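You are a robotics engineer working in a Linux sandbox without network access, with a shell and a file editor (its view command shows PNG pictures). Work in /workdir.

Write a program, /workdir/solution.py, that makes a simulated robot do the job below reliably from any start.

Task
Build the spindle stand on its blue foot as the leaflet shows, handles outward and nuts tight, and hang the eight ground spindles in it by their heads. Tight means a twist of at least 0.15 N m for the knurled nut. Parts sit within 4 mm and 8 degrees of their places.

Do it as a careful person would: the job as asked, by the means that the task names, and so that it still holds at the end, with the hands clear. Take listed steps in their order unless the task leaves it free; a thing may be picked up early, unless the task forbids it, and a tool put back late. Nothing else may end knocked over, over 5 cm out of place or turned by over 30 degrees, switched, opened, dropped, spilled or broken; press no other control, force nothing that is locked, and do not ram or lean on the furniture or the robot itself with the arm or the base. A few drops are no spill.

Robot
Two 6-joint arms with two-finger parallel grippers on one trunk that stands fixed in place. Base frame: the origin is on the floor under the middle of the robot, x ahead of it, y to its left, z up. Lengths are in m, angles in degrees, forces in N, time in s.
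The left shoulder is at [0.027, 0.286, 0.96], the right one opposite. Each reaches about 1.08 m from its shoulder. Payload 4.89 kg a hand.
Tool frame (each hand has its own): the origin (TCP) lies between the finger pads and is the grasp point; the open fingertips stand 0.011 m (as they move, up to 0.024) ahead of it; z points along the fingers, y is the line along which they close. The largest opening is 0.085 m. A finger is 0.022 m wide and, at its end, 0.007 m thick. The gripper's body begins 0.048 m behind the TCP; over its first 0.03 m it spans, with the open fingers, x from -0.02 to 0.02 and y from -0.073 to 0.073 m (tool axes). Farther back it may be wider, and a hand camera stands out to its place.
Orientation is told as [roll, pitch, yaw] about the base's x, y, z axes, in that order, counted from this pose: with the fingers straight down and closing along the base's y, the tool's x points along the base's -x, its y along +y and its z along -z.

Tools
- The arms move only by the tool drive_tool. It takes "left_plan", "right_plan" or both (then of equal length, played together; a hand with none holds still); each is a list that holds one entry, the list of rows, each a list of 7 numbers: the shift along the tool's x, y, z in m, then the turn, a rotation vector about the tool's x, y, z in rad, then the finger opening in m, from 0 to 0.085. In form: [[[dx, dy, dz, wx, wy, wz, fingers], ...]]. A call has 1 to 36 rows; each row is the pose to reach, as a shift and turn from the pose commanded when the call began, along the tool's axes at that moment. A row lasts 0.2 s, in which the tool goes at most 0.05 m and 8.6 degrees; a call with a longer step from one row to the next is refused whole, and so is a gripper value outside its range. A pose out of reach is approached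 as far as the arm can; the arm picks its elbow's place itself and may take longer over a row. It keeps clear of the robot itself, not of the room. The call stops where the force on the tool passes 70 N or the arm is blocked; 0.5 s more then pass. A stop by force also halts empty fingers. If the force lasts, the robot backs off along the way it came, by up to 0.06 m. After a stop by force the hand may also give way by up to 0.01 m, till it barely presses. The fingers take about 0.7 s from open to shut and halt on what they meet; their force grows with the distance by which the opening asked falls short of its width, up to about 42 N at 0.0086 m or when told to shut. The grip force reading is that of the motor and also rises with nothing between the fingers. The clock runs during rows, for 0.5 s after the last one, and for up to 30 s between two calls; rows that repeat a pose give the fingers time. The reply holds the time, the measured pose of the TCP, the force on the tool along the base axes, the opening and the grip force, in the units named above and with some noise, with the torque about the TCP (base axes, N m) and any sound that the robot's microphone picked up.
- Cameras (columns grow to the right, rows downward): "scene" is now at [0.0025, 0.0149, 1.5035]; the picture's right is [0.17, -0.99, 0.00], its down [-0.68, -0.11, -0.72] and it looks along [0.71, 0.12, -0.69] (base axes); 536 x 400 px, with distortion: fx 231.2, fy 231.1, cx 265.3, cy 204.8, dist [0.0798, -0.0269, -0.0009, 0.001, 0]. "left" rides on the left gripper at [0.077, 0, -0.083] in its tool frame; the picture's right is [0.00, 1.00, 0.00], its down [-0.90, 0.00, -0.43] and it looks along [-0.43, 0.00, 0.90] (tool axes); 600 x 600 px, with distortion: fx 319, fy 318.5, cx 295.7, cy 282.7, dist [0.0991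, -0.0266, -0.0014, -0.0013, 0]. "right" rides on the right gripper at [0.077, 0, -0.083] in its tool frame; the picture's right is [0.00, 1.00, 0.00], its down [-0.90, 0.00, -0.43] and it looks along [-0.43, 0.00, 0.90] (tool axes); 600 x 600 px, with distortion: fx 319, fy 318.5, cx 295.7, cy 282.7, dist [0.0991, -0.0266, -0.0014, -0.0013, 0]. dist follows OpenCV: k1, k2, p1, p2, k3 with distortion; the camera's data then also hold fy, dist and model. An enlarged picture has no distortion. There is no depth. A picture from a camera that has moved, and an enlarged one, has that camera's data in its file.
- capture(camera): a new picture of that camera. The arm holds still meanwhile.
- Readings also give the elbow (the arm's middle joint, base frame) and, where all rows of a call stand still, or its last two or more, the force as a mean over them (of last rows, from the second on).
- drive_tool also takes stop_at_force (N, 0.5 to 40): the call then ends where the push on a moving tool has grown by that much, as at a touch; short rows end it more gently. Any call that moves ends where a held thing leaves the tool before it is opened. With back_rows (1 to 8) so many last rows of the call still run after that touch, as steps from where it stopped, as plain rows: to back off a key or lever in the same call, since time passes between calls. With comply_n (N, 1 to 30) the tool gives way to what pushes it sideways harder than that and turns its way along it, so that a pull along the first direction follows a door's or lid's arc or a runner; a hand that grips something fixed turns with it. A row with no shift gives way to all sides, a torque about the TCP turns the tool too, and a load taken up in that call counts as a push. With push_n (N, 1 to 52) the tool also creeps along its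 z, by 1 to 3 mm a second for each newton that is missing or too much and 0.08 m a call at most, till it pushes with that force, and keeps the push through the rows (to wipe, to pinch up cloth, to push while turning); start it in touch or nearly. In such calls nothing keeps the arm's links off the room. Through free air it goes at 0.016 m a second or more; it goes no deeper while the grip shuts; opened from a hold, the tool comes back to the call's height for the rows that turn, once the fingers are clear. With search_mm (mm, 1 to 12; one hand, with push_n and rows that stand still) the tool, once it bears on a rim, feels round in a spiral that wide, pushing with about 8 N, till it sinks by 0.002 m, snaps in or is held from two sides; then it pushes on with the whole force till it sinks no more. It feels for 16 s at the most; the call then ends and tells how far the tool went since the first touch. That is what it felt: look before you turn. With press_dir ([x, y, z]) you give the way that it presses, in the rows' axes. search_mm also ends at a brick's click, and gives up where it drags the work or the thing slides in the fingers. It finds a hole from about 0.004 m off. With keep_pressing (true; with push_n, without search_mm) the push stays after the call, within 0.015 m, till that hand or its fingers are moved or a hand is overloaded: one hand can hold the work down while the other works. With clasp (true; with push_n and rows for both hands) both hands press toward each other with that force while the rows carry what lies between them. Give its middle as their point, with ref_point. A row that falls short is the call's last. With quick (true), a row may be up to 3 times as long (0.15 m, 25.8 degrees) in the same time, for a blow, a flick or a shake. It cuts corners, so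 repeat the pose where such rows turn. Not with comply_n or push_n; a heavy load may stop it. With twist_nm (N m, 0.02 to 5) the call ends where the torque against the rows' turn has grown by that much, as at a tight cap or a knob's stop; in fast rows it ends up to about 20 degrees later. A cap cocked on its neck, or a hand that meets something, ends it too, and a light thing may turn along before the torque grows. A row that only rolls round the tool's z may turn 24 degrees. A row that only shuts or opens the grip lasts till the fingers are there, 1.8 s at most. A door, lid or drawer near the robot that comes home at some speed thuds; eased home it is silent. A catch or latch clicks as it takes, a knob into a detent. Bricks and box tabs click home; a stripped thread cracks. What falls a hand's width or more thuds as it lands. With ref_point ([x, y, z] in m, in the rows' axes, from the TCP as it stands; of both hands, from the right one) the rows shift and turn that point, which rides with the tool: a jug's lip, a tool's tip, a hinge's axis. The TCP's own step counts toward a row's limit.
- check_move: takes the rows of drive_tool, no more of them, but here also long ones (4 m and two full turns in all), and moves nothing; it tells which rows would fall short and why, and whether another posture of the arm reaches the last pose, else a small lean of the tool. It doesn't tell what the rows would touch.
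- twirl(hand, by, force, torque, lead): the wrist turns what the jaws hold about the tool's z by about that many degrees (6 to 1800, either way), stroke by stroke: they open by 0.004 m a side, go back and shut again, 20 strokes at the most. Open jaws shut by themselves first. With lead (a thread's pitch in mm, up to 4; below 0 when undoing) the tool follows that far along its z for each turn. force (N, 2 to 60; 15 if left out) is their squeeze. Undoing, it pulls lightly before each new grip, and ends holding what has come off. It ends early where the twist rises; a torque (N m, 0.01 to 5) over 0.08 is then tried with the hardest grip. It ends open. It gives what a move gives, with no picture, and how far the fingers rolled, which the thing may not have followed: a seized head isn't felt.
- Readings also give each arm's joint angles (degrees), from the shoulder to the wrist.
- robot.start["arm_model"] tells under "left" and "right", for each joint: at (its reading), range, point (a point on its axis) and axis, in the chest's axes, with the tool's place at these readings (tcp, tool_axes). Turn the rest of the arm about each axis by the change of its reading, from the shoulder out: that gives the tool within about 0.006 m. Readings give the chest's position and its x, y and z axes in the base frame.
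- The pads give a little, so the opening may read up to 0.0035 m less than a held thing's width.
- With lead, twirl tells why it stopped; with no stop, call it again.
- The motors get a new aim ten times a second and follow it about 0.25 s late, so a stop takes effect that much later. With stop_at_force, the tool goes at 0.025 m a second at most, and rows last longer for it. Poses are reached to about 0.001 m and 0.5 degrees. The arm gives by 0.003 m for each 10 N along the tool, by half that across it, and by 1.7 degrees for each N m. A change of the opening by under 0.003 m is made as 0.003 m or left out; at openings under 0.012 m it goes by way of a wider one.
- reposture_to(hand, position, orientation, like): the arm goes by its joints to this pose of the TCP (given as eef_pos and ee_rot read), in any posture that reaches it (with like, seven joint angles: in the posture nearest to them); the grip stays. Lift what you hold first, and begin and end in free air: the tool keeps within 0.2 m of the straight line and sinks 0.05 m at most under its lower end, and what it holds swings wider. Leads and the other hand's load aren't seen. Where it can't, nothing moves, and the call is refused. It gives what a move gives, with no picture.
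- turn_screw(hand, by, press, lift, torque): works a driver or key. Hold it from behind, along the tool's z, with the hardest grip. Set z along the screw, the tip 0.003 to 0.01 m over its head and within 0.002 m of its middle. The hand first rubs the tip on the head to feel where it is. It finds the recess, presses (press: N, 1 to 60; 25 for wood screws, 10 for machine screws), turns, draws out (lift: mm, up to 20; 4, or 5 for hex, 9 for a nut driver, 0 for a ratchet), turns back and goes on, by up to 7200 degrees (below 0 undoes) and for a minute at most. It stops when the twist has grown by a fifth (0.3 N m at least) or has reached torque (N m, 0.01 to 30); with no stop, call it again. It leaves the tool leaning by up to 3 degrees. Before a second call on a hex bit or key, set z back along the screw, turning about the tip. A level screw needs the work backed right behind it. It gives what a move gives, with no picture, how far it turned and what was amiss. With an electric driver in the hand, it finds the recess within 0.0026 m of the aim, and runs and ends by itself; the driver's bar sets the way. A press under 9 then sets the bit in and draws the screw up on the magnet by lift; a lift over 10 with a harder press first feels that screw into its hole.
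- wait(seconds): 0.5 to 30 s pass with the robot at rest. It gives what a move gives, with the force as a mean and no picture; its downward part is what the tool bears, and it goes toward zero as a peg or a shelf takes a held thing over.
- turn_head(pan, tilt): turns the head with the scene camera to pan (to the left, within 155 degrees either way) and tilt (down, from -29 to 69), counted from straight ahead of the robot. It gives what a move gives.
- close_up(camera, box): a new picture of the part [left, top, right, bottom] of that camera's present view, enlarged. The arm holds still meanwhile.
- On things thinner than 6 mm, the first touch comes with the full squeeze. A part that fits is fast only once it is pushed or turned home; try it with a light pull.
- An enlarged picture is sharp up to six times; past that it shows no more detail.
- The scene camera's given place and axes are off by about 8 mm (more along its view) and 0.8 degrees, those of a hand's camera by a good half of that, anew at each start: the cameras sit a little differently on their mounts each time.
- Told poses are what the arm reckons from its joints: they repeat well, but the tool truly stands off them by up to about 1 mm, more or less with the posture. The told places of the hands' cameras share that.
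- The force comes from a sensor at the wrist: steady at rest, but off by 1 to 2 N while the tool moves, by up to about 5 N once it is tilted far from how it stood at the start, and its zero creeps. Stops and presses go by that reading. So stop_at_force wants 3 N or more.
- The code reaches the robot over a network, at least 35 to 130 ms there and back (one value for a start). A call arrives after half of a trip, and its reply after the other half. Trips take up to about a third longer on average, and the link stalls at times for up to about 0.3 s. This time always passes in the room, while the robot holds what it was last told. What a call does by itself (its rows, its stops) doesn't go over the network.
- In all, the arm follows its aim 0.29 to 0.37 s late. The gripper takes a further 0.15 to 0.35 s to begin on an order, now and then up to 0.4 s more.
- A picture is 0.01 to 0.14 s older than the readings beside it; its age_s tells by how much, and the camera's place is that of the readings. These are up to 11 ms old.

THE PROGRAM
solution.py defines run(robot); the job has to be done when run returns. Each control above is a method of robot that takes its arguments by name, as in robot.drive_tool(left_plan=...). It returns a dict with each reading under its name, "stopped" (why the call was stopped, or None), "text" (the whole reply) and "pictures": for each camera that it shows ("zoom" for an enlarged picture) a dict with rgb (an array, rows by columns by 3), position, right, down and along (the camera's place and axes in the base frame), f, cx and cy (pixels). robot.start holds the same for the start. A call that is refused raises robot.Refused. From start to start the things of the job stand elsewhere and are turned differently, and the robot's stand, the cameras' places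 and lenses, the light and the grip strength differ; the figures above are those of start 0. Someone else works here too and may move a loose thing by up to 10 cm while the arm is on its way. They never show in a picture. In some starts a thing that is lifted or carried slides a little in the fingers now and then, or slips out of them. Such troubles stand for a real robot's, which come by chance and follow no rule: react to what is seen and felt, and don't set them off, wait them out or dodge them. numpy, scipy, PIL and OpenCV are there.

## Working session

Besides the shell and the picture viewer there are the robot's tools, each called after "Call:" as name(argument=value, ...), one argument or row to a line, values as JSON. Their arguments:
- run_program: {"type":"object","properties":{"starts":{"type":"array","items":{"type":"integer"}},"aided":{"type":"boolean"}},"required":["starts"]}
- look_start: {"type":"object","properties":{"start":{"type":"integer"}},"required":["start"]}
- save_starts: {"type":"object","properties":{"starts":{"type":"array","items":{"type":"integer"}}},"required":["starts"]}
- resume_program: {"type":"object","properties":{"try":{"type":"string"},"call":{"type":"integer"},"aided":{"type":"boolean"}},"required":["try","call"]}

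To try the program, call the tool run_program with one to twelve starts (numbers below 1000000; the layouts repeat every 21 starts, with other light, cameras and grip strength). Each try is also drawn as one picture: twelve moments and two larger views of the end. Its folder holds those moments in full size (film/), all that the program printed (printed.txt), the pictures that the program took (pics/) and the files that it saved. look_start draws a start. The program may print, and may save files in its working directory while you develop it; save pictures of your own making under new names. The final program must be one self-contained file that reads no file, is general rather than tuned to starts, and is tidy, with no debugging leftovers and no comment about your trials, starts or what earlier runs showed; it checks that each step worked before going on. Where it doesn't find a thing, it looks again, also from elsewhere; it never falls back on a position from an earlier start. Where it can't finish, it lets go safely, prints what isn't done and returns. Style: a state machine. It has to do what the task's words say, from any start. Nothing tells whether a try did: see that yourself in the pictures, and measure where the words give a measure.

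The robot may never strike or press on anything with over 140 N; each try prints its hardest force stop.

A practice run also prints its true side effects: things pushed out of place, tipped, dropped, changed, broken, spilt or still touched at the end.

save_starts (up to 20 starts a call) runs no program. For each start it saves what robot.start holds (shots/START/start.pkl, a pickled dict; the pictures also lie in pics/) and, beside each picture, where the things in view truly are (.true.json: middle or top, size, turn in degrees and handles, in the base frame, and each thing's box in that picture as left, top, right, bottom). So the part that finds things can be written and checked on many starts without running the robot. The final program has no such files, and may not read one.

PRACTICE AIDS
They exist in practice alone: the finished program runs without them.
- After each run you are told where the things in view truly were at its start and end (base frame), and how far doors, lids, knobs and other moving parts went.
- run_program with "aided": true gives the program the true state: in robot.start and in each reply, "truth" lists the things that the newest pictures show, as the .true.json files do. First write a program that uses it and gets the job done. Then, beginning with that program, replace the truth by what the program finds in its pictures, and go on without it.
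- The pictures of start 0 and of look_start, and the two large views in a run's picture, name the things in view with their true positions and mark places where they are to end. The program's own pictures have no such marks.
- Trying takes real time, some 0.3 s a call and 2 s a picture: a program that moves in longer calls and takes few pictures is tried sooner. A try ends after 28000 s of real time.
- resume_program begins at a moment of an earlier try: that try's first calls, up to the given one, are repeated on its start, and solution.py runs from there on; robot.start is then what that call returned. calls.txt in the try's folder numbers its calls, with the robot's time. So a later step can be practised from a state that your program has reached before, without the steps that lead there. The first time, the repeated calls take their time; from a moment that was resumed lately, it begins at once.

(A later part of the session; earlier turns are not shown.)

```bash
cd /workdir && cat src/66_handles.py src/68_nuts.py
```

```text
# ---------------------------------------------------------------- step 4: the handles


def handle_in(bench, view, near, half):
    """The rough pose of a handle that lies about in a picture, or None."""
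    centre = at_height(near, bench.top + BOARD_HEIGHT + 0.007)
    pose, score = find_flat([bench.without_stand(view)], is_green, HANDLE_BOXES, centre, half, 0.002,
                            np.arange(0, 360, 6), 0.008)
    note("handle", pose.p, pose.yaw, score)
    return pose.shifted(0.003 * Z) if score > 0.35 else None


def find_handle(bench):
    """Find a handle that is not on the stand, and measure it from two sides."""
    arm = bench.left
    for place in ([-0.33, 0.0, 0], [-0.5, 0.0, 0], [0.0, 0.0, 0]):
        target = at_height(bench.stand(place), bench.top)
        for view in bench.views(arm, target, 0.38):
            handle = handle_in(bench, view, target, 0.33)
            if handle is None:
                continue
            views = [bench.view(arm, handle.p, 0.27, lean=lean, turn=turn) for lean, turn in ((25, -40), (0, 0))]
            handle = handle_in(bench, views[-1], handle.p, 0.17)
            if handle is None:
                continue
            fits = []
            for roll, pitch in ((0, 0), (12, 0), (-12, 0), (0, 15), (0, -15)):
                guess = displaced(handle, leeway(roll=roll, pitch=pitch))
                guess = scan(views[::-1], handle_shape, guess, 0.006, 4, 0.009)
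                fits.append(follow(views, handle_shape, guess, 0, 0, leeway(0.003, 0.003, 0.003, 6, 8, 3)))
                note("  fit", fits[-1][0].p, fits[-1][0].yaw, fits[-1][0].tilt, fits[-1][1])
                if fits[-1][1] > 0.8:
                    break
            handle, share = max(fits, key=lambda fit: fit[1])
            if share > 0.55:
                return handle
    raise Setback("no handle was found")


def handle_place(stand, end):
    """The pose of the handle at one end (1 or -1) of the stand, its loop outward."""
    return stand @ Pose([0.095 * end, 0, HANDLE_TOP], about(Z, 90 - 90 * end))


def handle_grasp(bench, handle):
    """The plainest grasp on a handle's bar that has room and suits a free end of the stand.

    Returns the grasp, the opening for it, the handle's pose in the hand once the jaws
    have turned it square with them, and that end.
    """
    arm, ends = bench.left, [end for end in HANDLE_ENDS if end not in bench.handles_on]
    ways = product((90, -90), range(-45, 46, 15), (0, 0.02, -0.02), range(-14, 15, 7))
    for head, lean, aside, twist in sorted(ways, key=lambda way: abs(way[1]) / 20 + abs(way[2]) / 0.02 + abs(way[3]) / 6):
        axes = tool_axes(head, lean)
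        corner = fingertip_lead(BAR_WIDTH) * axes[:, 2] - 0.011 * abs(axes[2, 0]) * Z
        hold = Pose(aside * Y + (0.0015 - BAR_HEIGHT) * Z - corner, axes)
        grasp = handle @ hold.turned(np.radians(twist) * Z, aside * Y)
        opening = BAR_WIDTH + 0.011 + 0.022 * np.sin(np.radians(abs(twist)))
        way_in = [grasp.shifted(-back * grasp.R[:, 2]) for back in (0, 0.03, 0.06, 0.09)]
        if room(way_in, opening, bench.tall_things()).min() < 0.01 or not bench.allows(arm, *way_in[::3]):
            continue
        for end in ends:
            places = [(handle_place(bench.stand, end) @ hold).turned(np.radians(slack) * Z) for slack in (-3, 3)]
            if bench.allows(arm, *places, places[0].shifted(0.06 * Z)):
                note("handle grasp", head, lean, aside, twist, end)
                return grasp, opening, hold.inverse(), end
    raise Setback("there is no way to take hold of the handle")


def fetch_handle(bench):
    """Take a handle by its bar; returns its pose in the hand and the end of the stand that it is for."""
    arm, handle = bench.left, find_handle(bench)
    grasp, opening, held, end = handle_grasp(bench, handle)
    bench.go(arm, grasp.shifted(-0.03 * grasp.R[:, 2]), opening)
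    seen, share = follow([arm.look()], handle_shape, handle, 0, 0, leeway(0.001, 0.001, yaw=1))
    note("handle close", (seen.p - handle.p) * 1e3, share)
    if share < 0.4:
        raise Setback("the handle is no longer where it was")
    take(arm, seen @ handle.inverse() @ grasp, 0.03, BAR_WIDTH, slack=0.005)
    arm.load = held(np.array(list(product((0.0, 0.033), np.linspace(-0.058, 0.058, 5), (-0.005,)))))
    arm.shift(0.03 * unit(Z - arm.pose.R[:, 2]), step=0.01)
    return held, end


def seat_handle(bench, held, end):
    """Lower the handle in the hand over the two studs at one end of the stand."""
    arm = bench.left
    above = STUD_TIP - PLATE_TOP + 0.005

    def hand_over():
        return handle_place(bench.stand, end).shifted(above * Z) @ held.inverse()

    bench.go(arm, hand_over())
    for _ in range(6):
        check_hold(arm, BAR_WIDTH, "handle")
        view = arm.look()
        bench.follow_plate(view)
        handle, share = follow([view], handle_shape, arm.pose @ held, 0.006, 1, leeway(0.002, 0.002, 0.002, 3, 1, 1))
        note("handle in hand", (handle.p - (arm.pose @ held).p) * 1e3, handle.tilt, share)
        held = arm.pose.inverse() @ handle
        arm.settle(hand_over(), held.p, within=0.0004)
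        arm.shift(-(above + 0.003) * Z, step=0.005, stop_at_force=6)
        height = ((arm.pose @ held).p - handle_place(bench.stand, end).p)[2]
        note("lowered", ((arm.pose @ held).p - handle_place(bench.stand, end).p) * 1e3, arm.force, arm.reading("wrist_torque"))
        if height < 0.012:
            break
        arm.move(hand_over(), step=0.01)
    else:
        raise Setback("the handle would not go over the studs")
    arm.grip(0.03)
    arm.shift(0.05 * Z)
    place = handle_place(bench.stand, end)
    handle, share = follow([arm.look()], handle_shape, place, 0, 0, leeway(0.001, 0.001, 0.002, 2, 2, 1))
    note("handle seated", (handle.p - place.p) * 1e3, handle.tilt, share)
    if share < 0.4 or norm(handle.p - place.p) > 0.003:
        raise Setback("the handle does not lie on the plate")


# ---------------------------------------------------------------- step 5: the nuts

# A nut's frame lies in the middle of its knurl, z pointing away from the collar.
KNURL_RADIUS, KNURL_HALF, COLLAR_RADIUS, COLLAR_END = 0.011, 0.0055, 0.0078, 0.0105
NUT_RIMS = np.array([(KNURL_HALF, 0.0103), (KNURL_HALF - 0.0006, KNURL_RADIUS), (0.0006 - KNURL_HALF, KNURL_RADIUS),
                     (0.0005 - COLLAR_END, COLLAR_RADIUS), (-COLLAR_END, 0.0073)])
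NUT_WIDTH, NUT_OPENING = 2 * KNURL_RADIUS, 0.03
NUT_UNDER_TOOL = fingertip_lead(NUT_WIDTH) - KNURL_HALF + 0.0005
TIGHT, LEAST_TIGHT = 0.24, 0.18


def nut_shape(eye):
    """The rims of a nut that show from the eye, and the sides of its knurl."""
    def arc(z, radius, count, least):
        rim = circle(z * Z, radius, count)
        return rim[rim.across @ unit(level(eye)) > least]

    parts = [rod_outline(eye, KNURL_RADIUS, -KNURL_HALF, KNURL_HALF, 3)]
    steep = abs(unit(eye)[2])
    if steep < 0.2:
        parts += [arc(KNURL_HALF, 0.0106, 32, 0), arc(-KNURL_HALF, 0.0106, 32, 0), arc(-COLLAR_END, 0.0075, 24, 0.3)]
    elif eye[2] > 0:
        parts += [arc(KNURL_HALF, 0.0106, 32, -2), arc(KNURL_HALF, 0.0037, 24, -2), arc(-0.005, KNURL_RADIUS, 32, 0.2)]
    else:
        parts += [arc(-COLLAR_END, 0.0075, 24, -2), arc(-COLLAR_END, 0.0037, 24, -2),
                  arc(-KNURL_HALF, 0.0106, 32, -0.6), arc(0.005, KNURL_RADIUS, 32, 0.2)]
    return joined(parts)


def nut_reach(axes, normals):
    """How far a nut stands out from its middle along each normal, for each direction of its axis."""
    along = (axes @ normals.T)[..., None]
    return (along * NUT_RIMS[:, 0] + np.sqrt(np.maximum(1 - along ** 2, 0)) * NUT_RIMS[:, 1]).max(-1)


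def brass_outline(view, near, radius):
    """The normals of planes through the camera that touch the brass thing near a place, or None."""
    scale, middle = view.pixels_per_metre(near), view.project(near)
    rows, columns = np.indices(view.clear.shape)
    away = np.hypot(columns - middle[0], rows - middle[1])
    mask = is_brass(view.smooth(0.0002 * scale)) & (away < radius * scale) & (view.clear > 0)
    size = max(int(0.0012 * scale), 2)
    mask = cv2.morphologyEx(mask.astype(np.uint8), cv2.MORPH_OPEN, np.ones((size | 1,) * 2, np.uint8))
    labels = cv2.connectedComponents(mask)[1]
    counts = np.bincount(labels[(away < 0.012 * scale) & (labels > 0)], minlength=1)
    if counts.max() < (0.008 * scale) ** 2:
        return None
    hull = cv2.convexHull(np.argwhere(labels == counts.argmax())[:, ::-1].astype(np.float32))[:, 0]
    rays, sight = unit(view.ray(hull)), unit(near - view.pose.p)
    flat = rays / (rays @ sight)[:, None] - sight
    first = unit(np.cross(sight, view.pose.R[:, 0]))
    outward = np.array([about(sight, angle) @ first for angle in range(0, 360, 12)])
    return unit(outward - (flat @ outward.T).max(0)[:, None] * sight)


def nut_guesses(views, near):
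    """Some unlike poses of a nut whose outline fits the brass in the pictures, the best first."""
    count = 2000
    height = 1 - (2 * np.arange(count) + 1) / count
    turn = np.arange(count) * np.pi * (3 - np.sqrt(5))
    axes = np.c_[np.sqrt(1 - height ** 2)[:, None] * np.c_[np.cos(turn), np.sin(turn)], height]
    for radius in (0.024, 0.016):
        outlines = [(view, brass_outline(view, near, radius)) for view in views]
        outlines = [(view, normals) for view, normals in outlines if normals is not None]
        if len(outlines) < 2:
            return []
        normals = np.vstack([normals for _, normals in outlines])
        aims = np.concatenate([normals @ view.pose.p for view, normals in outlines]) - nut_reach(axes, normals)
        weights = np.ones_like(aims)
        for _ in range(6):
            middles = np.linalg.solve(np.einsum("kn,ni,nj->kij", weights, normals, normals),
                                      ((weights * aims) @ normals)[..., None])[..., 0]
            misses = middles @ normals.T - aims
            weights = 1 / (1 + (misses / 0.0004) ** 2)
        misfits = np.minimum(np.abs(misses), 0.001).mean(1)
        near = middles[misfits.argmin()]
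    guesses = []
    for _ in range(6):
        best = misfits.argmin()
        guesses.append((Pose(middles[best], rotation(swing(Z, axes[best]))), misfits[best]))
        misfits[axes @ axes[best] > 0.88] = np.inf
    return guesses


def face_marks(view, nut):
    """The share of the nut's face that is not plain in a picture, as it should be."""
    eye = nut.inverse()(view.pose.p)
    if abs(unit(eye)[2]) < 0.35:
        return 0.0
    z, radii = (KNURL_HALF, np.arange(0.0048, 0.0097, 0.0004)) if eye[2] > 0 else (-COLLAR_END, (0.0048, 0.0055, 0.0062))
    pixels = view.project(nut(np.array([circle(z * Z, radius, 24).points for radius in radii])))
    brightness = np.log(sample(view.smooth(1), pixels).mean(-1) + 8)
    return float((np.ptp(brightness, axis=0) > 0.2).mean())


def fit_nut(views, near):
    """The pose of the nut near a place, and how well the pictures bear it out."""
    best = (None, 0.0)
    for guess, misfit in nut_guesses(views, near):
        nut = refine(views, nut_shape, guess, leeway(0.001, 0.001, 0.001, 6, 6), (0.0012, 0.0007))
        marks = np.mean([face_marks(view, nut) for view in views])
        score = agreement(views, nut_shape, nut, 0.0004) - 500 * misfit - 0.3 * marks
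        note("    nut guess", guess.R[:, 2], round(misfit * 1e3, 2), "->", nut.R[:, 2], round(marks, 2), round(score, 2))
        if score > best[1]:
            best = (nut, score)
    return best


def brass_spots(bench, view, centre, half):
    """The places on the bench at which a picture shows a nut-sized patch of brass."""
    plan = Plan(at_height(centre, bench.top + 0.018), half, 0.002)
    brass = (plan.votes([bench.without_stand(view)], is_brass) > 0).astype(np.float32)
    filled, spots = cv2.GaussianBlur(brass, (0, 0), 3), []
    off_table = np.abs(plan.points[..., 0] - bench.rack.p[0]) > 0.22
    filled[off_table | (cv2.dilate(cv2.blur(brass, (25, 25)), np.ones((15, 15))) > 0.6)] = 0
    while filled.max() > 0.4 and len(spots) < 8:
        spots.append(plan.points.reshape(-1, 3)[filled.argmax()])
        filled[np.linalg.norm(plan.points - spots[-1], axis=-1) < 0.019] = 0
    return spots


def survey_nuts(bench):
    """Look for the loose nuts: on and round the rack, then farther off."""
    missing = len(CORNERS) - len(bench.nuts_on)
    bench.loose_nuts = []
    for arm, target in ((bench.right, bench.rack([-0.06, 0, 0])), (bench.right, bench.rack([0.05, -0.15, 0])),
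                        (bench.left, bench.stand([0, -0.08, -FOOT_HEIGHT]))):
        for view in bench.views(bench.call_up(arm), target, 0.33):
            if arm is bench.right:
                bench.follow_rack(view)
            for spot in brass_spots(bench, view, target, 0.3):
                if all(norm(level(spot - nut.p)) > 0.018 for nut in bench.loose_nuts):
                    bench.loose_nuts.append(Pose(spot))
            note("nuts", [nut.p for nut in bench.loose_nuts])
            if len(bench.loose_nuts) >= missing:
                return
        if bench.loose_nuts:
            return
    raise Setback("no nut was found")


def measure_nut(bench, arm, near):
    """The pose of the nut near a place, from enlarged pictures taken from three sides."""
    views = []
    for lean, turn in ((30, 45), (0, 0), (30, -45), (15, 90), (15, -90)):
        if bench.vantage(arm, near, 0.17, lean, turn) is None:
            continue
        bench.visit(arm, near, 0.17, lean=lean, turn=turn)
        views.append(bench.without_stand(arm.look_at([near], 50)))
        nut, score = fit_nut(views, near) if len(views) > 2 else (None, 0.0)
        if score > 0.5:
            note("nut", nut.p, nut.R[:, 2], nut.tilt, score)
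            return nut
    raise Setback("the nut could not be made out")


def among_nuts(bench, arm):
    return bench.all_things(arm) + [(nut, (0.011, 0.011, 0.011)) for nut in bench.loose_nuts]


def standing_flat(bench, arm, nut):
    """The nut's pose on the left arm's reckoning if it stands upright on a level place, else None."""
    height = nut.p[2] - COLLAR_END - arm.top
    support = min((0.0, BOARD_HEIGHT, BOARD_HEIGHT + BLOCK_HEIGHT), key=lambda level: abs(level - height))
    if nut.tilt < 8 and abs(support - height) < 0.003:
        return Pose(at_height(nut.p, bench.top + support + COLLAR_END))
    return None


def screwing_grasp(bench, nut):
    """The left hand's grasp from straight above on an upright nut, or None if there is no room or reach."""
    arm, place = bench.left, nut.p + NUT_UNDER_TOOL * Z
    turns = np.arange(-90, 91, 15)
    grasps = [Pose(place, tool_axes(arm.bearing(place) + turn)) for turn in turns]
    gaps = room(grasps, NUT_OPENING, among_nuts(bench, arm))
    best = (np.minimum(gaps, 0.005) - 1e-5 * np.abs(turns)).argmax()
    return grasps[best] if gaps[best] > 0.002 and bench.allows(arm, grasps[best], grasps[best].shifted(0.06 * Z)) else None


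def nut_grasps(bench, arm, nut):
    """The grasps on a nut for which there is room, each as a pose, the width gripped and a cost."""
    axis = nut.R[:, 2]
    first = unit(np.cross(axis, Z)) if 5 < nut.tilt < 175 else unit(np.cross(axis, X))
    ways = [(about(axis, spin) @ first, nut.p, NUT_WIDTH) for spin in range(0, 360, 15)]
    ways += [(side * axis, nut([0, 0, (KNURL_HALF - COLLAR_END) / 2]), KNURL_HALF + COLLAR_END) for side in (-1, 1)]
    grasps, things = [], among_nuts(bench, arm)
    for across, middle, width in ways:
        poses, costs = [], []
        for lean, bite, aside in product(range(-40, 41, 10), (0.001, 0.0035, 0.006), (0, -0.004, 0.004)):
            ahead = about(across, lean) @ unit(across[2] * across - Z)
            if abs(across[2]) < 0.6 and ahead[2] < -0.7 and (bite > 0.003 or abs(ahead @ axis) > 0.7):
                axes = np.column_stack([np.cross(across, ahead), across, ahead])
                poses.append(Pose(middle + axes @ [aside, 0, bite - fingertip_lead(width)], axes))
                costs.append((1 + ahead[2]) + 40 * (0.006 - bite) + 20 * abs(aside))
        if poses:
            gaps = room(poses, width + NUT_OPENING - NUT_WIDTH, things)
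            grasps += [(pose, width, cost + cramp(gap)) for pose, cost, gap in zip(poses, costs, gaps) if gap > 0.0008]
    return grasps


def cramp(gap):
    return (max(0.004 - gap, 0) / 0.003) ** 2


def landing_cost(before, after):
    """How bad it is to let a nut go at a tilt, given the tilt at which it lay; None where it may fall any way."""
    if after < 26:
        return (after / 22) ** 2
    if 80 < after < 108:
        return (3 if before > 115 else 8) + ((after - 92) / 14) ** 2
    return 12 if after > 160 else None


def set_down_pose(bench, arm, held, width, lean):
    """Where the hand, at a lean, can set its nut down on the rack for the left hand to take; or None."""
    axis = tool_axes(0, lean, 180) @ held.R[:, 2]
    low = nut_reach(axis[None], -Z[None])[0, 0]
    rack, things = Pose(at_height(bench.rack.p, arm.top + BOARD_HEIGHT), bench.rack.R), among_nuts(bench, arm)
    spots = [rack([x, y, 0]) for y in (0.06, 0.112, 0.0, -0.06) for x in (-0.046, -0.078)]
    if axis[2] > 0.8:
        spots += [rack([0, y, BLOCK_HEIGHT]) for y in (0.06, 0.0, -0.06)]
    choices = []
    for spot in spots:
        upright = Pose(at_height(spot, spot[2] - arm.top + bench.top + COLLAR_END))
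        if any(norm(level(spot - nut.p)) < 0.036 for nut in bench.loose_nuts):
            continue
        if axis[2] > 0.8 and screwing_grasp(bench, upright) is None:
            continue
        axes = [tool_axes(rack.yaw + head, lean, 180) for head in range(0, 360, 15)]
        poses = [Pose(spot + (low + 0.001) * Z - R @ held.p, R) for R in axes]
        gaps = room(poses, width + NUT_OPENING - NUT_WIDTH, things)
        choices += [(cramp(gap) + 0.01 * len(choices) / 24, pose) for gap, pose in zip(gaps, poses) if gap > 0.001]
    for _, pose in sorted(choices, key=lambda choice: choice[0]):
        if bench.allows(arm, pose, pose.shifted(0.05 * Z)):
            return pose
    return None


def plan_turning(bench, arm, nut):
    """The grasp and the setting down that bring a nut nearest to standing upright."""
    plans = []
    for grasp, width, cost in nut_grasps(bench, arm, nut):
        held = grasp.inverse() @ nut
        for lean in range(-40, 81, 5):
            landing = landing_cost(nut.tilt, angle_between(tool_axes(0, lean, 180) @ held.R[:, 2], Z))
            if landing is not None:
                plans.append((cost + landing + (lean / 70) ** 2, grasp, width, held, lean))
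    reached, placed = {}, {}
    for cost, grasp, width, held, lean in sorted(plans, key=lambda plan: plan[0]):
        if id(grasp) not in reached:
            reached[id(grasp)] = bench.allows(arm, grasp, grasp.shifted(-0.03 * grasp.R[:, 2]), grasp.shifted(0.05 * Z))
        kind = (lean, *np.round(np.r_[held.p * 1000, held.R[:, 2] * 10]))
        if reached[id(grasp)] and kind not in placed and len(placed) < 150:
            placed[kind] = set_down_pose(bench, arm, held, width, lean)
            if placed[kind] is not None:
                note("plan", round(cost, 2), "pick", grasp.R[:, 2], width, held.p * 1e3, "place lean", lean, placed[kind].R[:, 2], bench.rack.inverse()((placed[kind] @ held).p), (placed[kind] @ held).tilt, len(placed))
                return grasp, width, placed[kind]
    raise Setback("there is no way to take hold of the nut")


def turn_nut(bench, arm, nut):
    """Take a nut and set it down nearer to upright, within the left hand's reach; returns where."""
    grasp, width, place = plan_turning(bench, arm, nut)
    opening = width + NUT_OPENING - NUT_WIDTH
    bench.go(arm, grasp.shifted(-0.03 * grasp.R[:, 2]), opening)
    seen = sight(arm.look_at([nut.p], 50), nut_shape, nut, unit(nut.p - arm.pose(CAMERA)), "nut")
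    take(arm, grasp.shifted(seen.p - nut.p), 0.03, width, slack=0.003)
    held = arm.pose.inverse() @ seen
    arm.shift(0.04 * Z, step=0.01)
    bench.go(arm, place.shifted(0.03 * Z))
    check_hold(arm, width, "nut")
    arm.settle(place.shifted(0.005 * Z), held.p, within=0.001)
    arm.shift(-0.009 * Z, step=0.002, stop_at_force=4)
    note("set down", (arm.pose.p - place.p) * 1e3, arm.force)
    spot = (arm.pose @ held).p
    arm.grip(opening + 0.002)
    arm.shift(0.035 * unit(Z - arm.pose.R[:, 2]), step=0.01)
    return spot


def fetch_nut(bench, nut):
    """Take an upright nut from above with the left hand; returns its pose in the hand."""
    arm, grasp = bench.left, screwing_grasp(bench, nut)
    bench.go(arm, grasp.shifted(0.03 * Z), NUT_OPENING)
    seen = sight(arm.look_at([nut.p], 50), nut_shape, nut, Z, "nut")
    take(arm, grasp.shifted(seen.p - nut.p), 0.03, NUT_WIDTH)
    held = arm.pose.inverse() @ Pose(seen.p, arm.pose.R @ FINGERS_DOWN)
    arm.shift(0.03 * Z, step=0.01)
    return held


def nut_seat(stand, corner):
    """The pose of a nut that is screwed home."""
    return stand @ Pose(CORNERS[corner] + (HANDLE_TOP + COLLAR_END) * Z)


def nut_on_stud(view, seat):
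    """How high over its seat a picture shows a nut on the stud, or None."""
    fits = [follow([view], nut_shape, seat.shifted(height * Z), 0, 0, leeway(0.0005, 0.0005, 0.002))
            for height in np.arange(0, 0.0121, 0.003)]
    nut, share = max(fits, key=lambda fit: fit[1])
    note("nut on stud", (nut.p - seat.p) * 1e3, share)
    return nut.p[2] - seat.p[2] if share > 0.6 else None


def set_nut(bench, held, corner):
    """Lower the nut in the hand onto a stud, and keep hold of it."""
    arm = bench.left

    def seat():
        return nut_seat(bench.stand, corner).p

    def hand_over(height):
        return Pose(seat() + height * Z, about(Z, arm.bearing(seat()))) @ held.inverse()

    stud = STUD_TIP - HANDLE_TOP
    bench.go(arm, hand_over(stud + 0.015))
    for _ in range(4):
        check_hold(arm, NUT_WIDTH, "nut")
        bench.follow_plate(arm.look())
        nut = arm.pose @ held
        nut, share = follow([arm.look_at([nut.p], 50)], nut_shape, nut, 0, 0, leeway(0.001, 0.0005))
        note("nut in hand", (nut.p - (arm.pose @ held).p) * 1e3, share)
        held = arm.pose.inverse() @ nut
        arm.settle(hand_over(stud + 0.002), held.p, within=0.0003)
        arm.shift(-(stud + 0.002) * Z, step=0.003, stop_at_force=5)
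        note("on stud", ((arm.pose @ held).p - seat()) * 1e3, arm.force)
        if ((arm.pose @ held).p - seat())[2] < stud - 0.005:
            return
        arm.move(hand_over(stud + 0.015), step=0.01)
    raise Setback("the nut would not go over the stud")


def regrip_nut(bench, corner):
    """Take hold of a nut that is on its stud already."""
    arm, seat = bench.left, nut_seat(bench.stand, corner)
    grasp = Pose(seat.p + NUT_UNDER_TOOL * Z, tool_axes(arm.bearing(seat.p)))
    bench.go(arm, grasp.shifted(0.04 * Z), NUT_OPENING)
    bench.follow_plate(arm.look())
    moved = nut_seat(bench.stand, corner)
    height = nut_on_stud(arm.look_at([moved.p], 50), moved)
    if height is None:
        raise Setback("there is no nut on the stud")
    take(arm, grasp.shifted(moved.p - seat.p + height * Z), 0.025, NUT_WIDTH)


def twist_reached(stopped):
    """The torque at which a twirl ended, by its own account."""
    slipped = re.search(r"about ([0-9.]+) N m", stopped)
    return float(slipped.group(1)) if slipped else TIGHT * ("torque asked for" in stopped)


def tighten_nut(bench, corner):
    """Twirl a nut down its stud until it is tight."""
    arm, seat = bench.left, nut_seat(bench.stand, corner)
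    if not holds(arm, NUT_WIDTH):
        regrip_nut(bench, corner)
    for _ in range(5):
        stopped = bench.link.call("twirl", hand="left", by=1800, force=25, torque=TIGHT, lead=1)["stopped"]
        note("twirled", bench.link.readings["fingers rolled"], stopped, (arm.pose.p - seat.p) * 1e3)
        if stopped:
            break
    arm.opening = arm.width
    height = nut_on_stud(arm.look_at([seat.p], 50), nut_seat(bench.stand, corner))
    arm.shift(0.04 * Z)
    if twist_reached(stopped or "") < LEAST_TIGHT or height is None or height > 0.0025:
        raise Setback("the nut is not tight")
```

```bash
cd /workdir && cat src/70_spindles.py src/80_review.py src/90_job.py
```

```text
# ---------------------------------------------------------------- step 6: the spindles

SHANK_WIDTH, HEAD_WIDTH = 0.008, 0.012


def head_face(eye):
    """The end face of a spindle's head, with its dark centre hole."""
    return joined([circle(SPINDLE_LENGTH * Z, 0.0045, 24), circle(SPINDLE_LENGTH * Z, 0.0015, 16, 1)])


def tip_shape(eye):
    """A spindle's lower end, seen steeply from above."""
    rim = circle(0.0012 * Z, 0.004, 40)
    return joined([rim[rim.across @ unit(level(eye)) > 0.1], rod_outline(eye, 0.004, 0.002, 0.03, 6)])


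def find_spindle(bench):
    """The pose of the spindle in the rack that lies nearest to the stand."""
    axis = np.linspace(0.01, 0.13, 25)[:, None] * Z
    for view in bench.views(bench.right, bench.rack([0.07, 0, 0.02]), 0.3):
        if bench.follow_rack(view):
            for slot in SPINDLE_SLOTS[::-1]:
                pixels = view.project((bench.rack @ slot)(axis))
                if (view.shows(pixels) & ~is_wood(sample(view.image, pixels))).mean() > 0.7:
                    return bench.rack @ slot
    raise Setback("no spindle was found in the rack")


def fetch_spindle(bench, spindle):
    """Take a spindle by its shank with the right hand; returns its pose in that hand."""
    arm, opening = bench.right, 0.019
    for lean in range(10, 46, 5):
        axes = tool_axes(heading(spindle.R[:, 2]), lean)
        grasp = Pose(spindle(0.063 * Z) + (0.008 - fingertip_lead(SHANK_WIDTH)) * axes[:, 2], axes)
        if bench.allows(arm, grasp, grasp.shifted(0.12 * Z)):
            break
    else:
        raise Setback("the spindle is out of reach")
    bench.go(arm, grasp.shifted(-0.035 * grasp.R[:, 2]), opening)
    seen = sight(arm.look(), spindle_shape, spindle, Z, "spindle")
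    take(arm, grasp.shifted(seen.p - spindle.p), 0.035, SHANK_WIDTH)
    held = arm.pose.inverse() @ seen
    arm.load = held(rod_points(SPINDLE_LENGTH))
    arm.shift(0.04 * Z, step=0.01)
    return held


def head_grasp(spindle, across):
    """The grasp on a spindle's head from beyond its end, with the camera on the side of `across`."""
    ahead = -spindle.R[:, 2]
    side = unit(across - (across @ ahead) * ahead)
    return Pose(spindle((SHANK + 0.008 + fingertip_lead(HEAD_WIDTH)) * Z),
                np.column_stack([side, np.cross(ahead, side), ahead]))


def pass_spindle(bench, held):
    """Hand the spindle's head from the right hand to the left; returns its pose in the left hand."""
    giver, taker = bench.right, bench.left
    lean = 90 - angle_between(held.R[:, 2], Z)
    for x, tilt, head, y in product((0.04, 0.005, -0.03), (45, 55, 65), (75, 90, 60), (0.04, 0.08, 0.0)):
        offer = Pose(bench.rack([x, y, 0.17]), tool_axes(head, lean + 90 - tilt))
        grasp = head_grasp(offer @ held, offer.R[:, 1])
        before = grasp.shifted(-0.035 * grasp.R[:, 2])
        if (bench.allows(giver, offer) and bench.allows(taker, grasp, before)
                and room([grasp, offer], 0.03, bench.all_things(taker)).min() > 0.015):
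            break
    else:
        raise Setback("the hands cannot meet")
    bench.go(giver, offer)
    check_hold(giver, SHANK_WIDTH, "spindle")
    bench.go(taker, before.shifted(-0.03 * grasp.R[:, 2]), 0.026)
    taker.move(before)
    spindle = giver.pose @ held
    seen, share = find_head(taker.look_at([spindle(0.126 * Z)], 60), spindle, 0.008)
    note("offered", spindle.inverse()(seen.p) * 1e3, share)
    if share < 0.5:
        raise Setback("the spindle's head is not where it should be")
    take(taker, head_grasp(seen, giver.pose.R[:, 1]), 0.035, HEAD_WIDTH)
    note("both", taker.force, giver.force)
    held = taker.pose.inverse() @ seen
    taker.load = held(rod_points(SPINDLE_LENGTH))
    giver.grip(0.03)
    giver.shift(-0.06 * giver.pose.R[:, 2])
    return held


def find_head(view, spindle, reach):
    """A spindle's pose, shifted to where a picture shows its head's face; and how well it does."""
    spindle = scan([view], head_face, spindle, reach, step=0.0005)
    spindle = refine([view], head_face, spindle, leeway(0.001, 0.001, 0.002), (0.0008, 0.0005, 0.0003))
    return spindle, agreement([view], head_face, spindle, 0.0002)


def hangs(view, mouth):
    """Whether a picture shows a spindle's head resting on the mouth of a hole."""
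    place = Pose(mouth - SHANK * Z)
    seen, share = find_head(view, place, 0.002)
    note("  hangs", (seen.p - place.p) * 1e3, share)
    return share > 0.6 and norm(seen.p - place.p) < 0.0035


def hanging_spindle(view, guess):
    """Measure the spindle that hangs from the hand, by its head's face and by its tip."""
    head, share = find_head(view, guess, 0.008)
    if share < 0.5:
        raise Setback("the spindle does not sit in the fingers as it should")
    tip = scan([view], tip_shape, head, 0.004, step=0.0005)
    tip = refine([view], tip_shape, tip, leeway(0.001, 0.001), (0.0008, 0.0005))
    note("spindle in hand", (head.p - guess.p) * 1e3, share, "tip", (tip.p - head.p) * 1e3, agreement([view], tip_shape, tip, 0.0004))
    lean = swing(head.R[:, 2], head(SPINDLE_LENGTH * Z) - tip.p)
    return Pose(tip.p, rotation(lean) @ head.R)


def hang_spindle(bench, held, hole):
    """Lower the spindle in the left hand through a hole until its head rests on the plate."""
    arm = bench.left

    def mouth():
        return bench.stand(HOLES[hole] + PLATE_TOP * Z)

    def hand_over(height):
        axes = tool_axes(bench.stand.yaw + 90)
        axes = rotation(swing(axes @ held.R[:, 2], Z)) @ axes
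        return Pose(mouth() + height * Z - axes @ held.p, axes)

    def depth():
        return (mouth() - (arm.pose @ held).p)[2]

    bench.go(arm, hand_over(0.048))
    for _ in range(4):
        check_hold(arm, HEAD_WIDTH, "spindle")
        spindle = arm.pose @ held
        view = arm.look_at([spindle.p, spindle(SPINDLE_LENGTH * Z), mouth()], 30)
        seen = scan([view], hole_shape, Pose(mouth()), 0.006, step=0.0007)
        seen, share = follow([view], hole_shape, seen, 0, 0, leeway(0.001, 0.001))
        note("hole", (seen.p - mouth()) * 1e3, share)
        if share < 0.6:
            raise Setback("the stand is no longer where it was")
        bench.stand = bench.stand.shifted(seen.p - mouth())
        held = arm.pose.inverse() @ hanging_spindle(view, spindle)
        arm.settle(hand_over(0.004), held.p, within=0.0003)
        touched = arm.shift(-0.013 * Z, step=0.003, stop_at_force=4)
        note("down", touched, ((arm.pose @ held).p - mouth()) * 1e3, arm.force)
        if depth() < 0.005:
            arm.feel(5, 0.003)
            note("felt", ((arm.pose @ held).p - mouth()) * 1e3, arm.force)
        if depth() > 0.004:
            break
        arm.move(hand_over(0.048), step=0.02)
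    else:
        raise Setback("the spindle would not enter its hole")
    arm.shift(-(SHANK + 0.003 - depth()) * Z, step=0.005, stop_at_force=6)
    note("hung", ((arm.pose @ held).p - mouth()) * 1e3, arm.force)
    arm.grip(0.021)
    arm.shift(0.05 * Z)
    if not hangs(arm.look_at([mouth() + 0.014 * Z], 50), mouth()):
        raise Setback("the spindle does not hang by its head")


# ---------------------------------------------------------------- looking over the stand


def stand_by_plate(bench, view):
    """The stand's pose if a picture shows the plate lying on its legs, else None."""
    middle, shape = bench.stand(PLATE_TOP * Z), plate_with(bench.handles_on, bench.spindles_in)
    plate, score = find_flat([view], is_yellow, [(0.0, 0.0, 0.085, 0.064)], middle, 0.2, 0.004,
                             bench.stand.yaw + np.arange(-90, 90, 3), 0.012)
    plate, share = follow([view], shape, plate, 0.027, 3, leeway(0.002, 0.002, yaw=1))
    note("stand by yellow", score, plate.p, plate.yaw, share)
    return plate @ Pose(-PLATE_TOP * Z) if score > 0.5 and share > 0.42 else None


def locate_stand(bench, arm):
    """Find the stand again, wherever it has got to, and see whether the plate lies on it."""
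    for view in bench.views(arm, bench.stand(0.06 * Z), 0.33):
        stand = stand_by_plate(bench, view) if len(bench.legs_in) == len(CORNERS) else None
        if stand is not None:
            bench.stand, bench.plate_on = stand, True
            return
        foot = None if bench.plate_on else bench.foot_in(view, bench.stand.p, 0.3)
        if foot is not None:
            bench.stand = Pose(at_height(foot.p, bench.stand.p[2]), about(Z, foot.yaw))
            return
    raise Setback("the stand was not found")


def sits(views, shape, place):
    """Whether the pictures show a part in its place."""
    pose, share = follow(views, shape, place, 0, 0, leeway(0.0005, 0.0005, 0.002))
    note("  sits", shape.__name__, (pose.p - place.p) * 1e3, share)
    return share > 0.55 and norm(pose.p - place.p) < 0.0035


def review_legs(bench, arm):
    """Take stock of the legs that stand in their sockets."""
    views = [bench.view(arm, bench.stand(0.06 * Z), 0.3, lean=lean, turn=turn) for lean, turn in ((20, -25), (35, 25))]
    bench.legs_in = [k for k in range(len(CORNERS)) if sits(views, leg_shape, bench.stand @ leg_place(k))]


def parts_at_end(bench, view, end):
    """The parts that a picture shows in their places at one end of the plate."""
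    plate = bench.stand @ Pose(PLATE_TOP * Z)
    plate = follow([view], plate_with(bench.handles_on, bench.spindles_in), plate, 0.005, 0, leeway(0.002, 0.002))[0]
    stand = plate @ Pose(-PLATE_TOP * Z)
    marks = handle_place(stand, end)([[x, y, z] for x, z in ((-0.005, 0), (0.005, 0), (0.0335, -0.003))
                                      for y in np.linspace(-0.02, 0.02, 7)])
    found = {("handle", end)} if is_green(sample(view.image, view.project(marks))).mean() > 0.85 else set()
    found |= {("nut", k) for k, corner in enumerate(CORNERS)
              if corner[0] * end > 0 and nut_on_stud(view, nut_seat(stand, k)) is not None}
    return found | {("spindle", k) for k, hole in enumerate(HOLES)
                    if hole[0] * end > 0 and hangs(view, stand(hole + PLATE_TOP * Z))}


def review_top(bench, arm):
    """Take stock of the parts on the plate; one that seems to be missing is looked for from other sides."""
    expected = {*product(["handle"], bench.handles_on), *product(["nut"], bench.nuts_on),
                *product(["spindle"], bench.spindles_in)}
    found = set()
    for lean, turn in ((0, 0), (20, 35), (20, -35)):
        for end in HANDLE_ENDS:
            bench.visit(arm, bench.stand([0.06 * end, 0, PLATE_TOP]), 0.22, lean=lean, turn=turn)
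            view = arm.look_at(bench.stand([[x * end, y, HANDLE_TOP] for x in (0, 0.135) for y in (-0.065, 0.065)]))
            found |= parts_at_end(bench, view, end)
        if expected <= found:
            break
    bench.handles_on, bench.nuts_on, bench.spindles_in = (sorted(k for name, k in found if name == kind)
                                                          for kind in ("handle", "nut", "spindle"))
    bench.nuts_tight = [k for k in bench.nuts_on if k in bench.nuts_tight]


def review_stand(bench, arm):
    """Take stock of the parts that are in their places."""
    locate_stand(bench, arm)
    if bench.plate_on:
        review_top(bench, arm)
    elif len(bench.legs_in) < len(CORNERS):
        review_legs(bench, arm)
    note("review", bench.legs_in, bench.plate_on, bench.handles_on, bench.nuts_on, bench.nuts_tight, bench.spindles_in)


# ---------------------------------------------------------------- the state machine

MOST_SETBACKS = 5


class State(Enum):
    SURVEY = auto()
    PLACE_FOOT = auto()
    CALIBRATE_RIGHT = auto()
    FETCH_LEG = auto()
    SEAT_LEG = auto()
    FETCH_PLATE = auto()
    SEAT_PLATE = auto()
    FETCH_HANDLE = auto()
    SEAT_HANDLE = auto()
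    FIND_NUT = auto()
    TURN_NUT = auto()
    FETCH_NUT = auto()
    SET_NUT = auto()
    TIGHTEN_NUT = auto()
    FETCH_SPINDLE = auto()
    PASS_SPINDLE = auto()
    HANG_SPINDLE = auto()
    RECOVER = auto()
    INSPECT = auto()
    GIVE_UP = auto()
    FINISH = auto()
    END = auto()


# The states that begin with a part in a hand: which hand, and how wide the part is there.
CARRYING = {State.SEAT_LEG: ("left", LEG_SIDE), State.SEAT_PLATE: ("left", PLATE_THICKNESS),
            State.SEAT_HANDLE: ("left", BAR_WIDTH), State.SET_NUT: ("left", NUT_WIDTH),
            State.PASS_SPINDLE: ("right", SHANK_WIDTH), State.HANG_SPINDLE: ("left", HEAD_WIDTH)}


def first_missing(places, filled):
    return next(place for place in places if place not in filled)


class Job:
    """Each state is a method that does one step, checks it, and returns the next state."""

    def __init__(self, bench):
        self.bench = bench
        self.state = self.failed = State.SURVEY
        self.setbacks = self.turnings = 0
        self.least_lacking = np.inf
        self.foot_placed = self.right_calibrated = self.legs_found = False
        self.held = self.end = self.nut = self.nut_near = None

    def run(self):
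        while self.state is not State.END:
            checkpoint(self)
            try:
                self.state = getattr(self, self.state.name.lower())()
            except Exception as setback:
                note(setback if isinstance(setback, Setback) else __import__("traceback").format_exc())
                print(f"{self.state.name}: {setback}")
                self.state = self.after_setback()

    def after_setback(self):
        if self.state in (State.GIVE_UP, State.FINISH):
            return State.END
        if self.state is not State.RECOVER:
            self.failed = self.state
        self.setbacks += 1
        return State.RECOVER if self.setbacks <= MOST_SETBACKS else State.GIVE_UP

    def left_to_do(self):
        """The steps in the leaflet's order, each with its first state and how many parts it still lacks."""
        bench = self.bench
        return [(State.PLACE_FOOT, "foot", int(not self.foot_placed)),
                (State.FETCH_LEG, "leg", len(CORNERS) - len(bench.legs_in)),
                (State.FETCH_PLATE, "plate", int(not bench.plate_on)),
                (State.FETCH_HANDLE, "handle", len(HANDLE_ENDS) - len(bench.handles_on)),
                (State.TIGHTEN_NUT, "tightening", len(bench.nuts_on) - len(bench.nuts_tight)),
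                (State.FIND_NUT, "nut", len(CORNERS) - len(bench.nuts_on)),
                (State.FETCH_SPINDLE, "spindle", len(HOLES) - len(bench.spindles_in))]

    def next_step(self):
        steps = [(state, count) for state, _, count in self.left_to_do() if count]
        lacking = sum(count for _, count in steps)
        if lacking < self.least_lacking:
            self.least_lacking, self.setbacks = lacking, 0
        if self.foot_placed and not self.right_calibrated:
            return State.CALIBRATE_RIGHT
        return steps[0][0] if steps else State.INSPECT

    # -- getting ready

    def survey(self):
        bench = self.bench
        bench.call_up(bench.left)
        bench.find_foot()
        bench.call_up(bench.right)
        bench.find_rack()
        bench.standing_legs = [bench.rack @ slot for slot in LEG_SLOTS]
        bench.stand = bench.calibrate(bench.call_up(bench.left))
        return self.next_step()

    def place_foot(self):
        bench = self.bench
        bench.call_up(bench.left)
        measure_foot(bench)
        pivot, goal = place_for_foot(bench, [bench.view(bench.left, bench.stand(-FOOT_HEIGHT * Z) - 0.03 * X, 0.45)])
        for _ in range(4):
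            if norm(bench.stand.p - goal.p) < 0.012 and abs(wrap(bench.stand.yaw - goal.yaw)) < 6:
                self.foot_placed = True
                return self.next_step()
            slide_foot(bench, pivot, goal)
            measure_foot(bench)
        raise Setback("the foot would not go to its place")

    def calibrate_right(self):
        self.bench.calibrate(self.bench.call_up(self.bench.right))
        self.right_calibrated = True
        return self.next_step()

    # -- the leaflet's steps

    def fetch_leg(self):
        bench = self.bench
        bench.call_up(bench.left)
        if not self.legs_found:
            find_legs(bench)
        if not bench.standing_legs:
            raise Setback("no leg was found")
        self.held = fetch_leg(bench)
        self.legs_found = bool(bench.standing_legs)
        return State.SEAT_LEG

    def seat_leg(self):
        corner = first_missing(range(len(CORNERS)), self.bench.legs_in)
        seat_leg(self.bench, self.held, corner)
        self.bench.legs_in.append(corner)
        return self.next_step()

    def fetch_plate(self):
        self.bench.call_up(self.bench.left)
        self.held = fetch_plate(self.bench)
        return State.SEAT_PLATE

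    def seat_plate(self):
        seat_plate(self.bench, self.held)
        self.bench.plate_on = True
        return self.next_step()

    def fetch_handle(self):
        self.bench.call_up(self.bench.left)
        self.held, self.end = fetch_handle(self.bench)
        return State.SEAT_HANDLE

    def seat_handle(self):
        seat_handle(self.bench, self.held, self.end)
        self.bench.handles_on.append(self.end)
        return self.next_step()

    def find_nut(self):
        bench = self.bench
        if self.nut_near is None:
            survey_nuts(bench)
            bench.loose_nuts.sort(key=lambda nut: nut.p[1])
            self.nut_near = bench.loose_nuts.pop().p
        near, self.nut_near = self.nut_near, None
        self.nut = measure_nut(bench, bench.call_up(bench.right), near)
        upright = standing_flat(bench, bench.right, self.nut)
        if upright is None or screwing_grasp(bench, upright) is None:
            return State.TURN_NUT
        self.nut = upright
        return State.FETCH_NUT

    def turn_nut(self):
        self.turnings += 1
        if self.turnings > 4:
            self.turnings = 0
            raise Setback("the nut would not stand upright")
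        self.nut_near = turn_nut(self.bench, self.bench.right, self.nut)
        return State.FIND_NUT

    def fetch_nut(self):
        self.turnings = 0
        self.bench.call_up(self.bench.left)
        self.held = fetch_nut(self.bench, self.nut)
        return State.SET_NUT

    def set_nut(self):
        corner = first_missing(range(len(CORNERS)), self.bench.nuts_on)
        set_nut(self.bench, self.held, corner)
        self.bench.nuts_on.append(corner)
        return State.TIGHTEN_NUT

    def tighten_nut(self):
        corner = first_missing(self.bench.nuts_on[::-1], self.bench.nuts_tight)
        tighten_nut(self.bench, corner)
        self.bench.nuts_tight.append(corner)
        return self.next_step()

    def fetch_spindle(self):
        bench = self.bench
        bench.go(bench.left, Pose(bench.stand([-0.02, -0.05, 0.3]), tool_axes()))
        self.held = fetch_spindle(bench, find_spindle(bench))
        return State.PASS_SPINDLE

    def pass_spindle(self):
        self.held = pass_spindle(self.bench, self.held)
        return State.HANG_SPINDLE

    def hang_spindle(self):
        hole = first_missing(range(len(HOLES)), self.bench.spindles_in)
        hang_spindle(self.bench, self.held, hole)
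        self.bench.spindles_in.append(hole)
        return self.next_step()

    # -- checks, setbacks and the end

    def inspect(self):
        """Look the finished stand over."""
        review_stand(self.bench, self.bench.call_up(self.bench.left))
        if self.next_step() is not State.INSPECT:
            raise Setback("a part is not in its place")
        return State.FINISH

    def recover(self):
        """Get the hands clear, look at the stand again, and go on from what is found."""
        bench, self.legs_found = self.bench, False
        side, width = CARRYING.get(self.failed, (None, 0.0))
        carrier = getattr(bench, side) if side and holds(getattr(bench, side), width) else None
        for arm in (bench.left, bench.right):
            bench.clear(arm, keep_hold=arm is carrier)
        if self.failed is State.SURVEY:
            return State.SURVEY
        if not self.right_calibrated:
            bench.call_up(bench.left)
            measure_foot(bench)
            return State.PLACE_FOOT
        if carrier is None:
            bench.call_up(bench.right)
            bench.find_rack()
            review_stand(bench, bench.call_up(bench.left))
            return self.next_step()
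        if carrier is bench.left:
            bench.stand_aside(carrier)
            locate_stand(bench, bench.right)
            bench.park(bench.right)
        return self.failed

    def give_up(self):
        print("Not done:", ", ".join(f"{count} x {name}" for _, name, count in self.left_to_do() if count) or "the last check")
        for arm in (self.bench.left, self.bench.right):
            self.bench.put_down(arm)
        return State.FINISH

    def finish(self):
        for arm in (self.bench.left, self.bench.right):
            self.bench.clear(arm)
            self.bench.park(arm)
        return State.END


def run(robot):
    Job(Bench(robot)).run()
```

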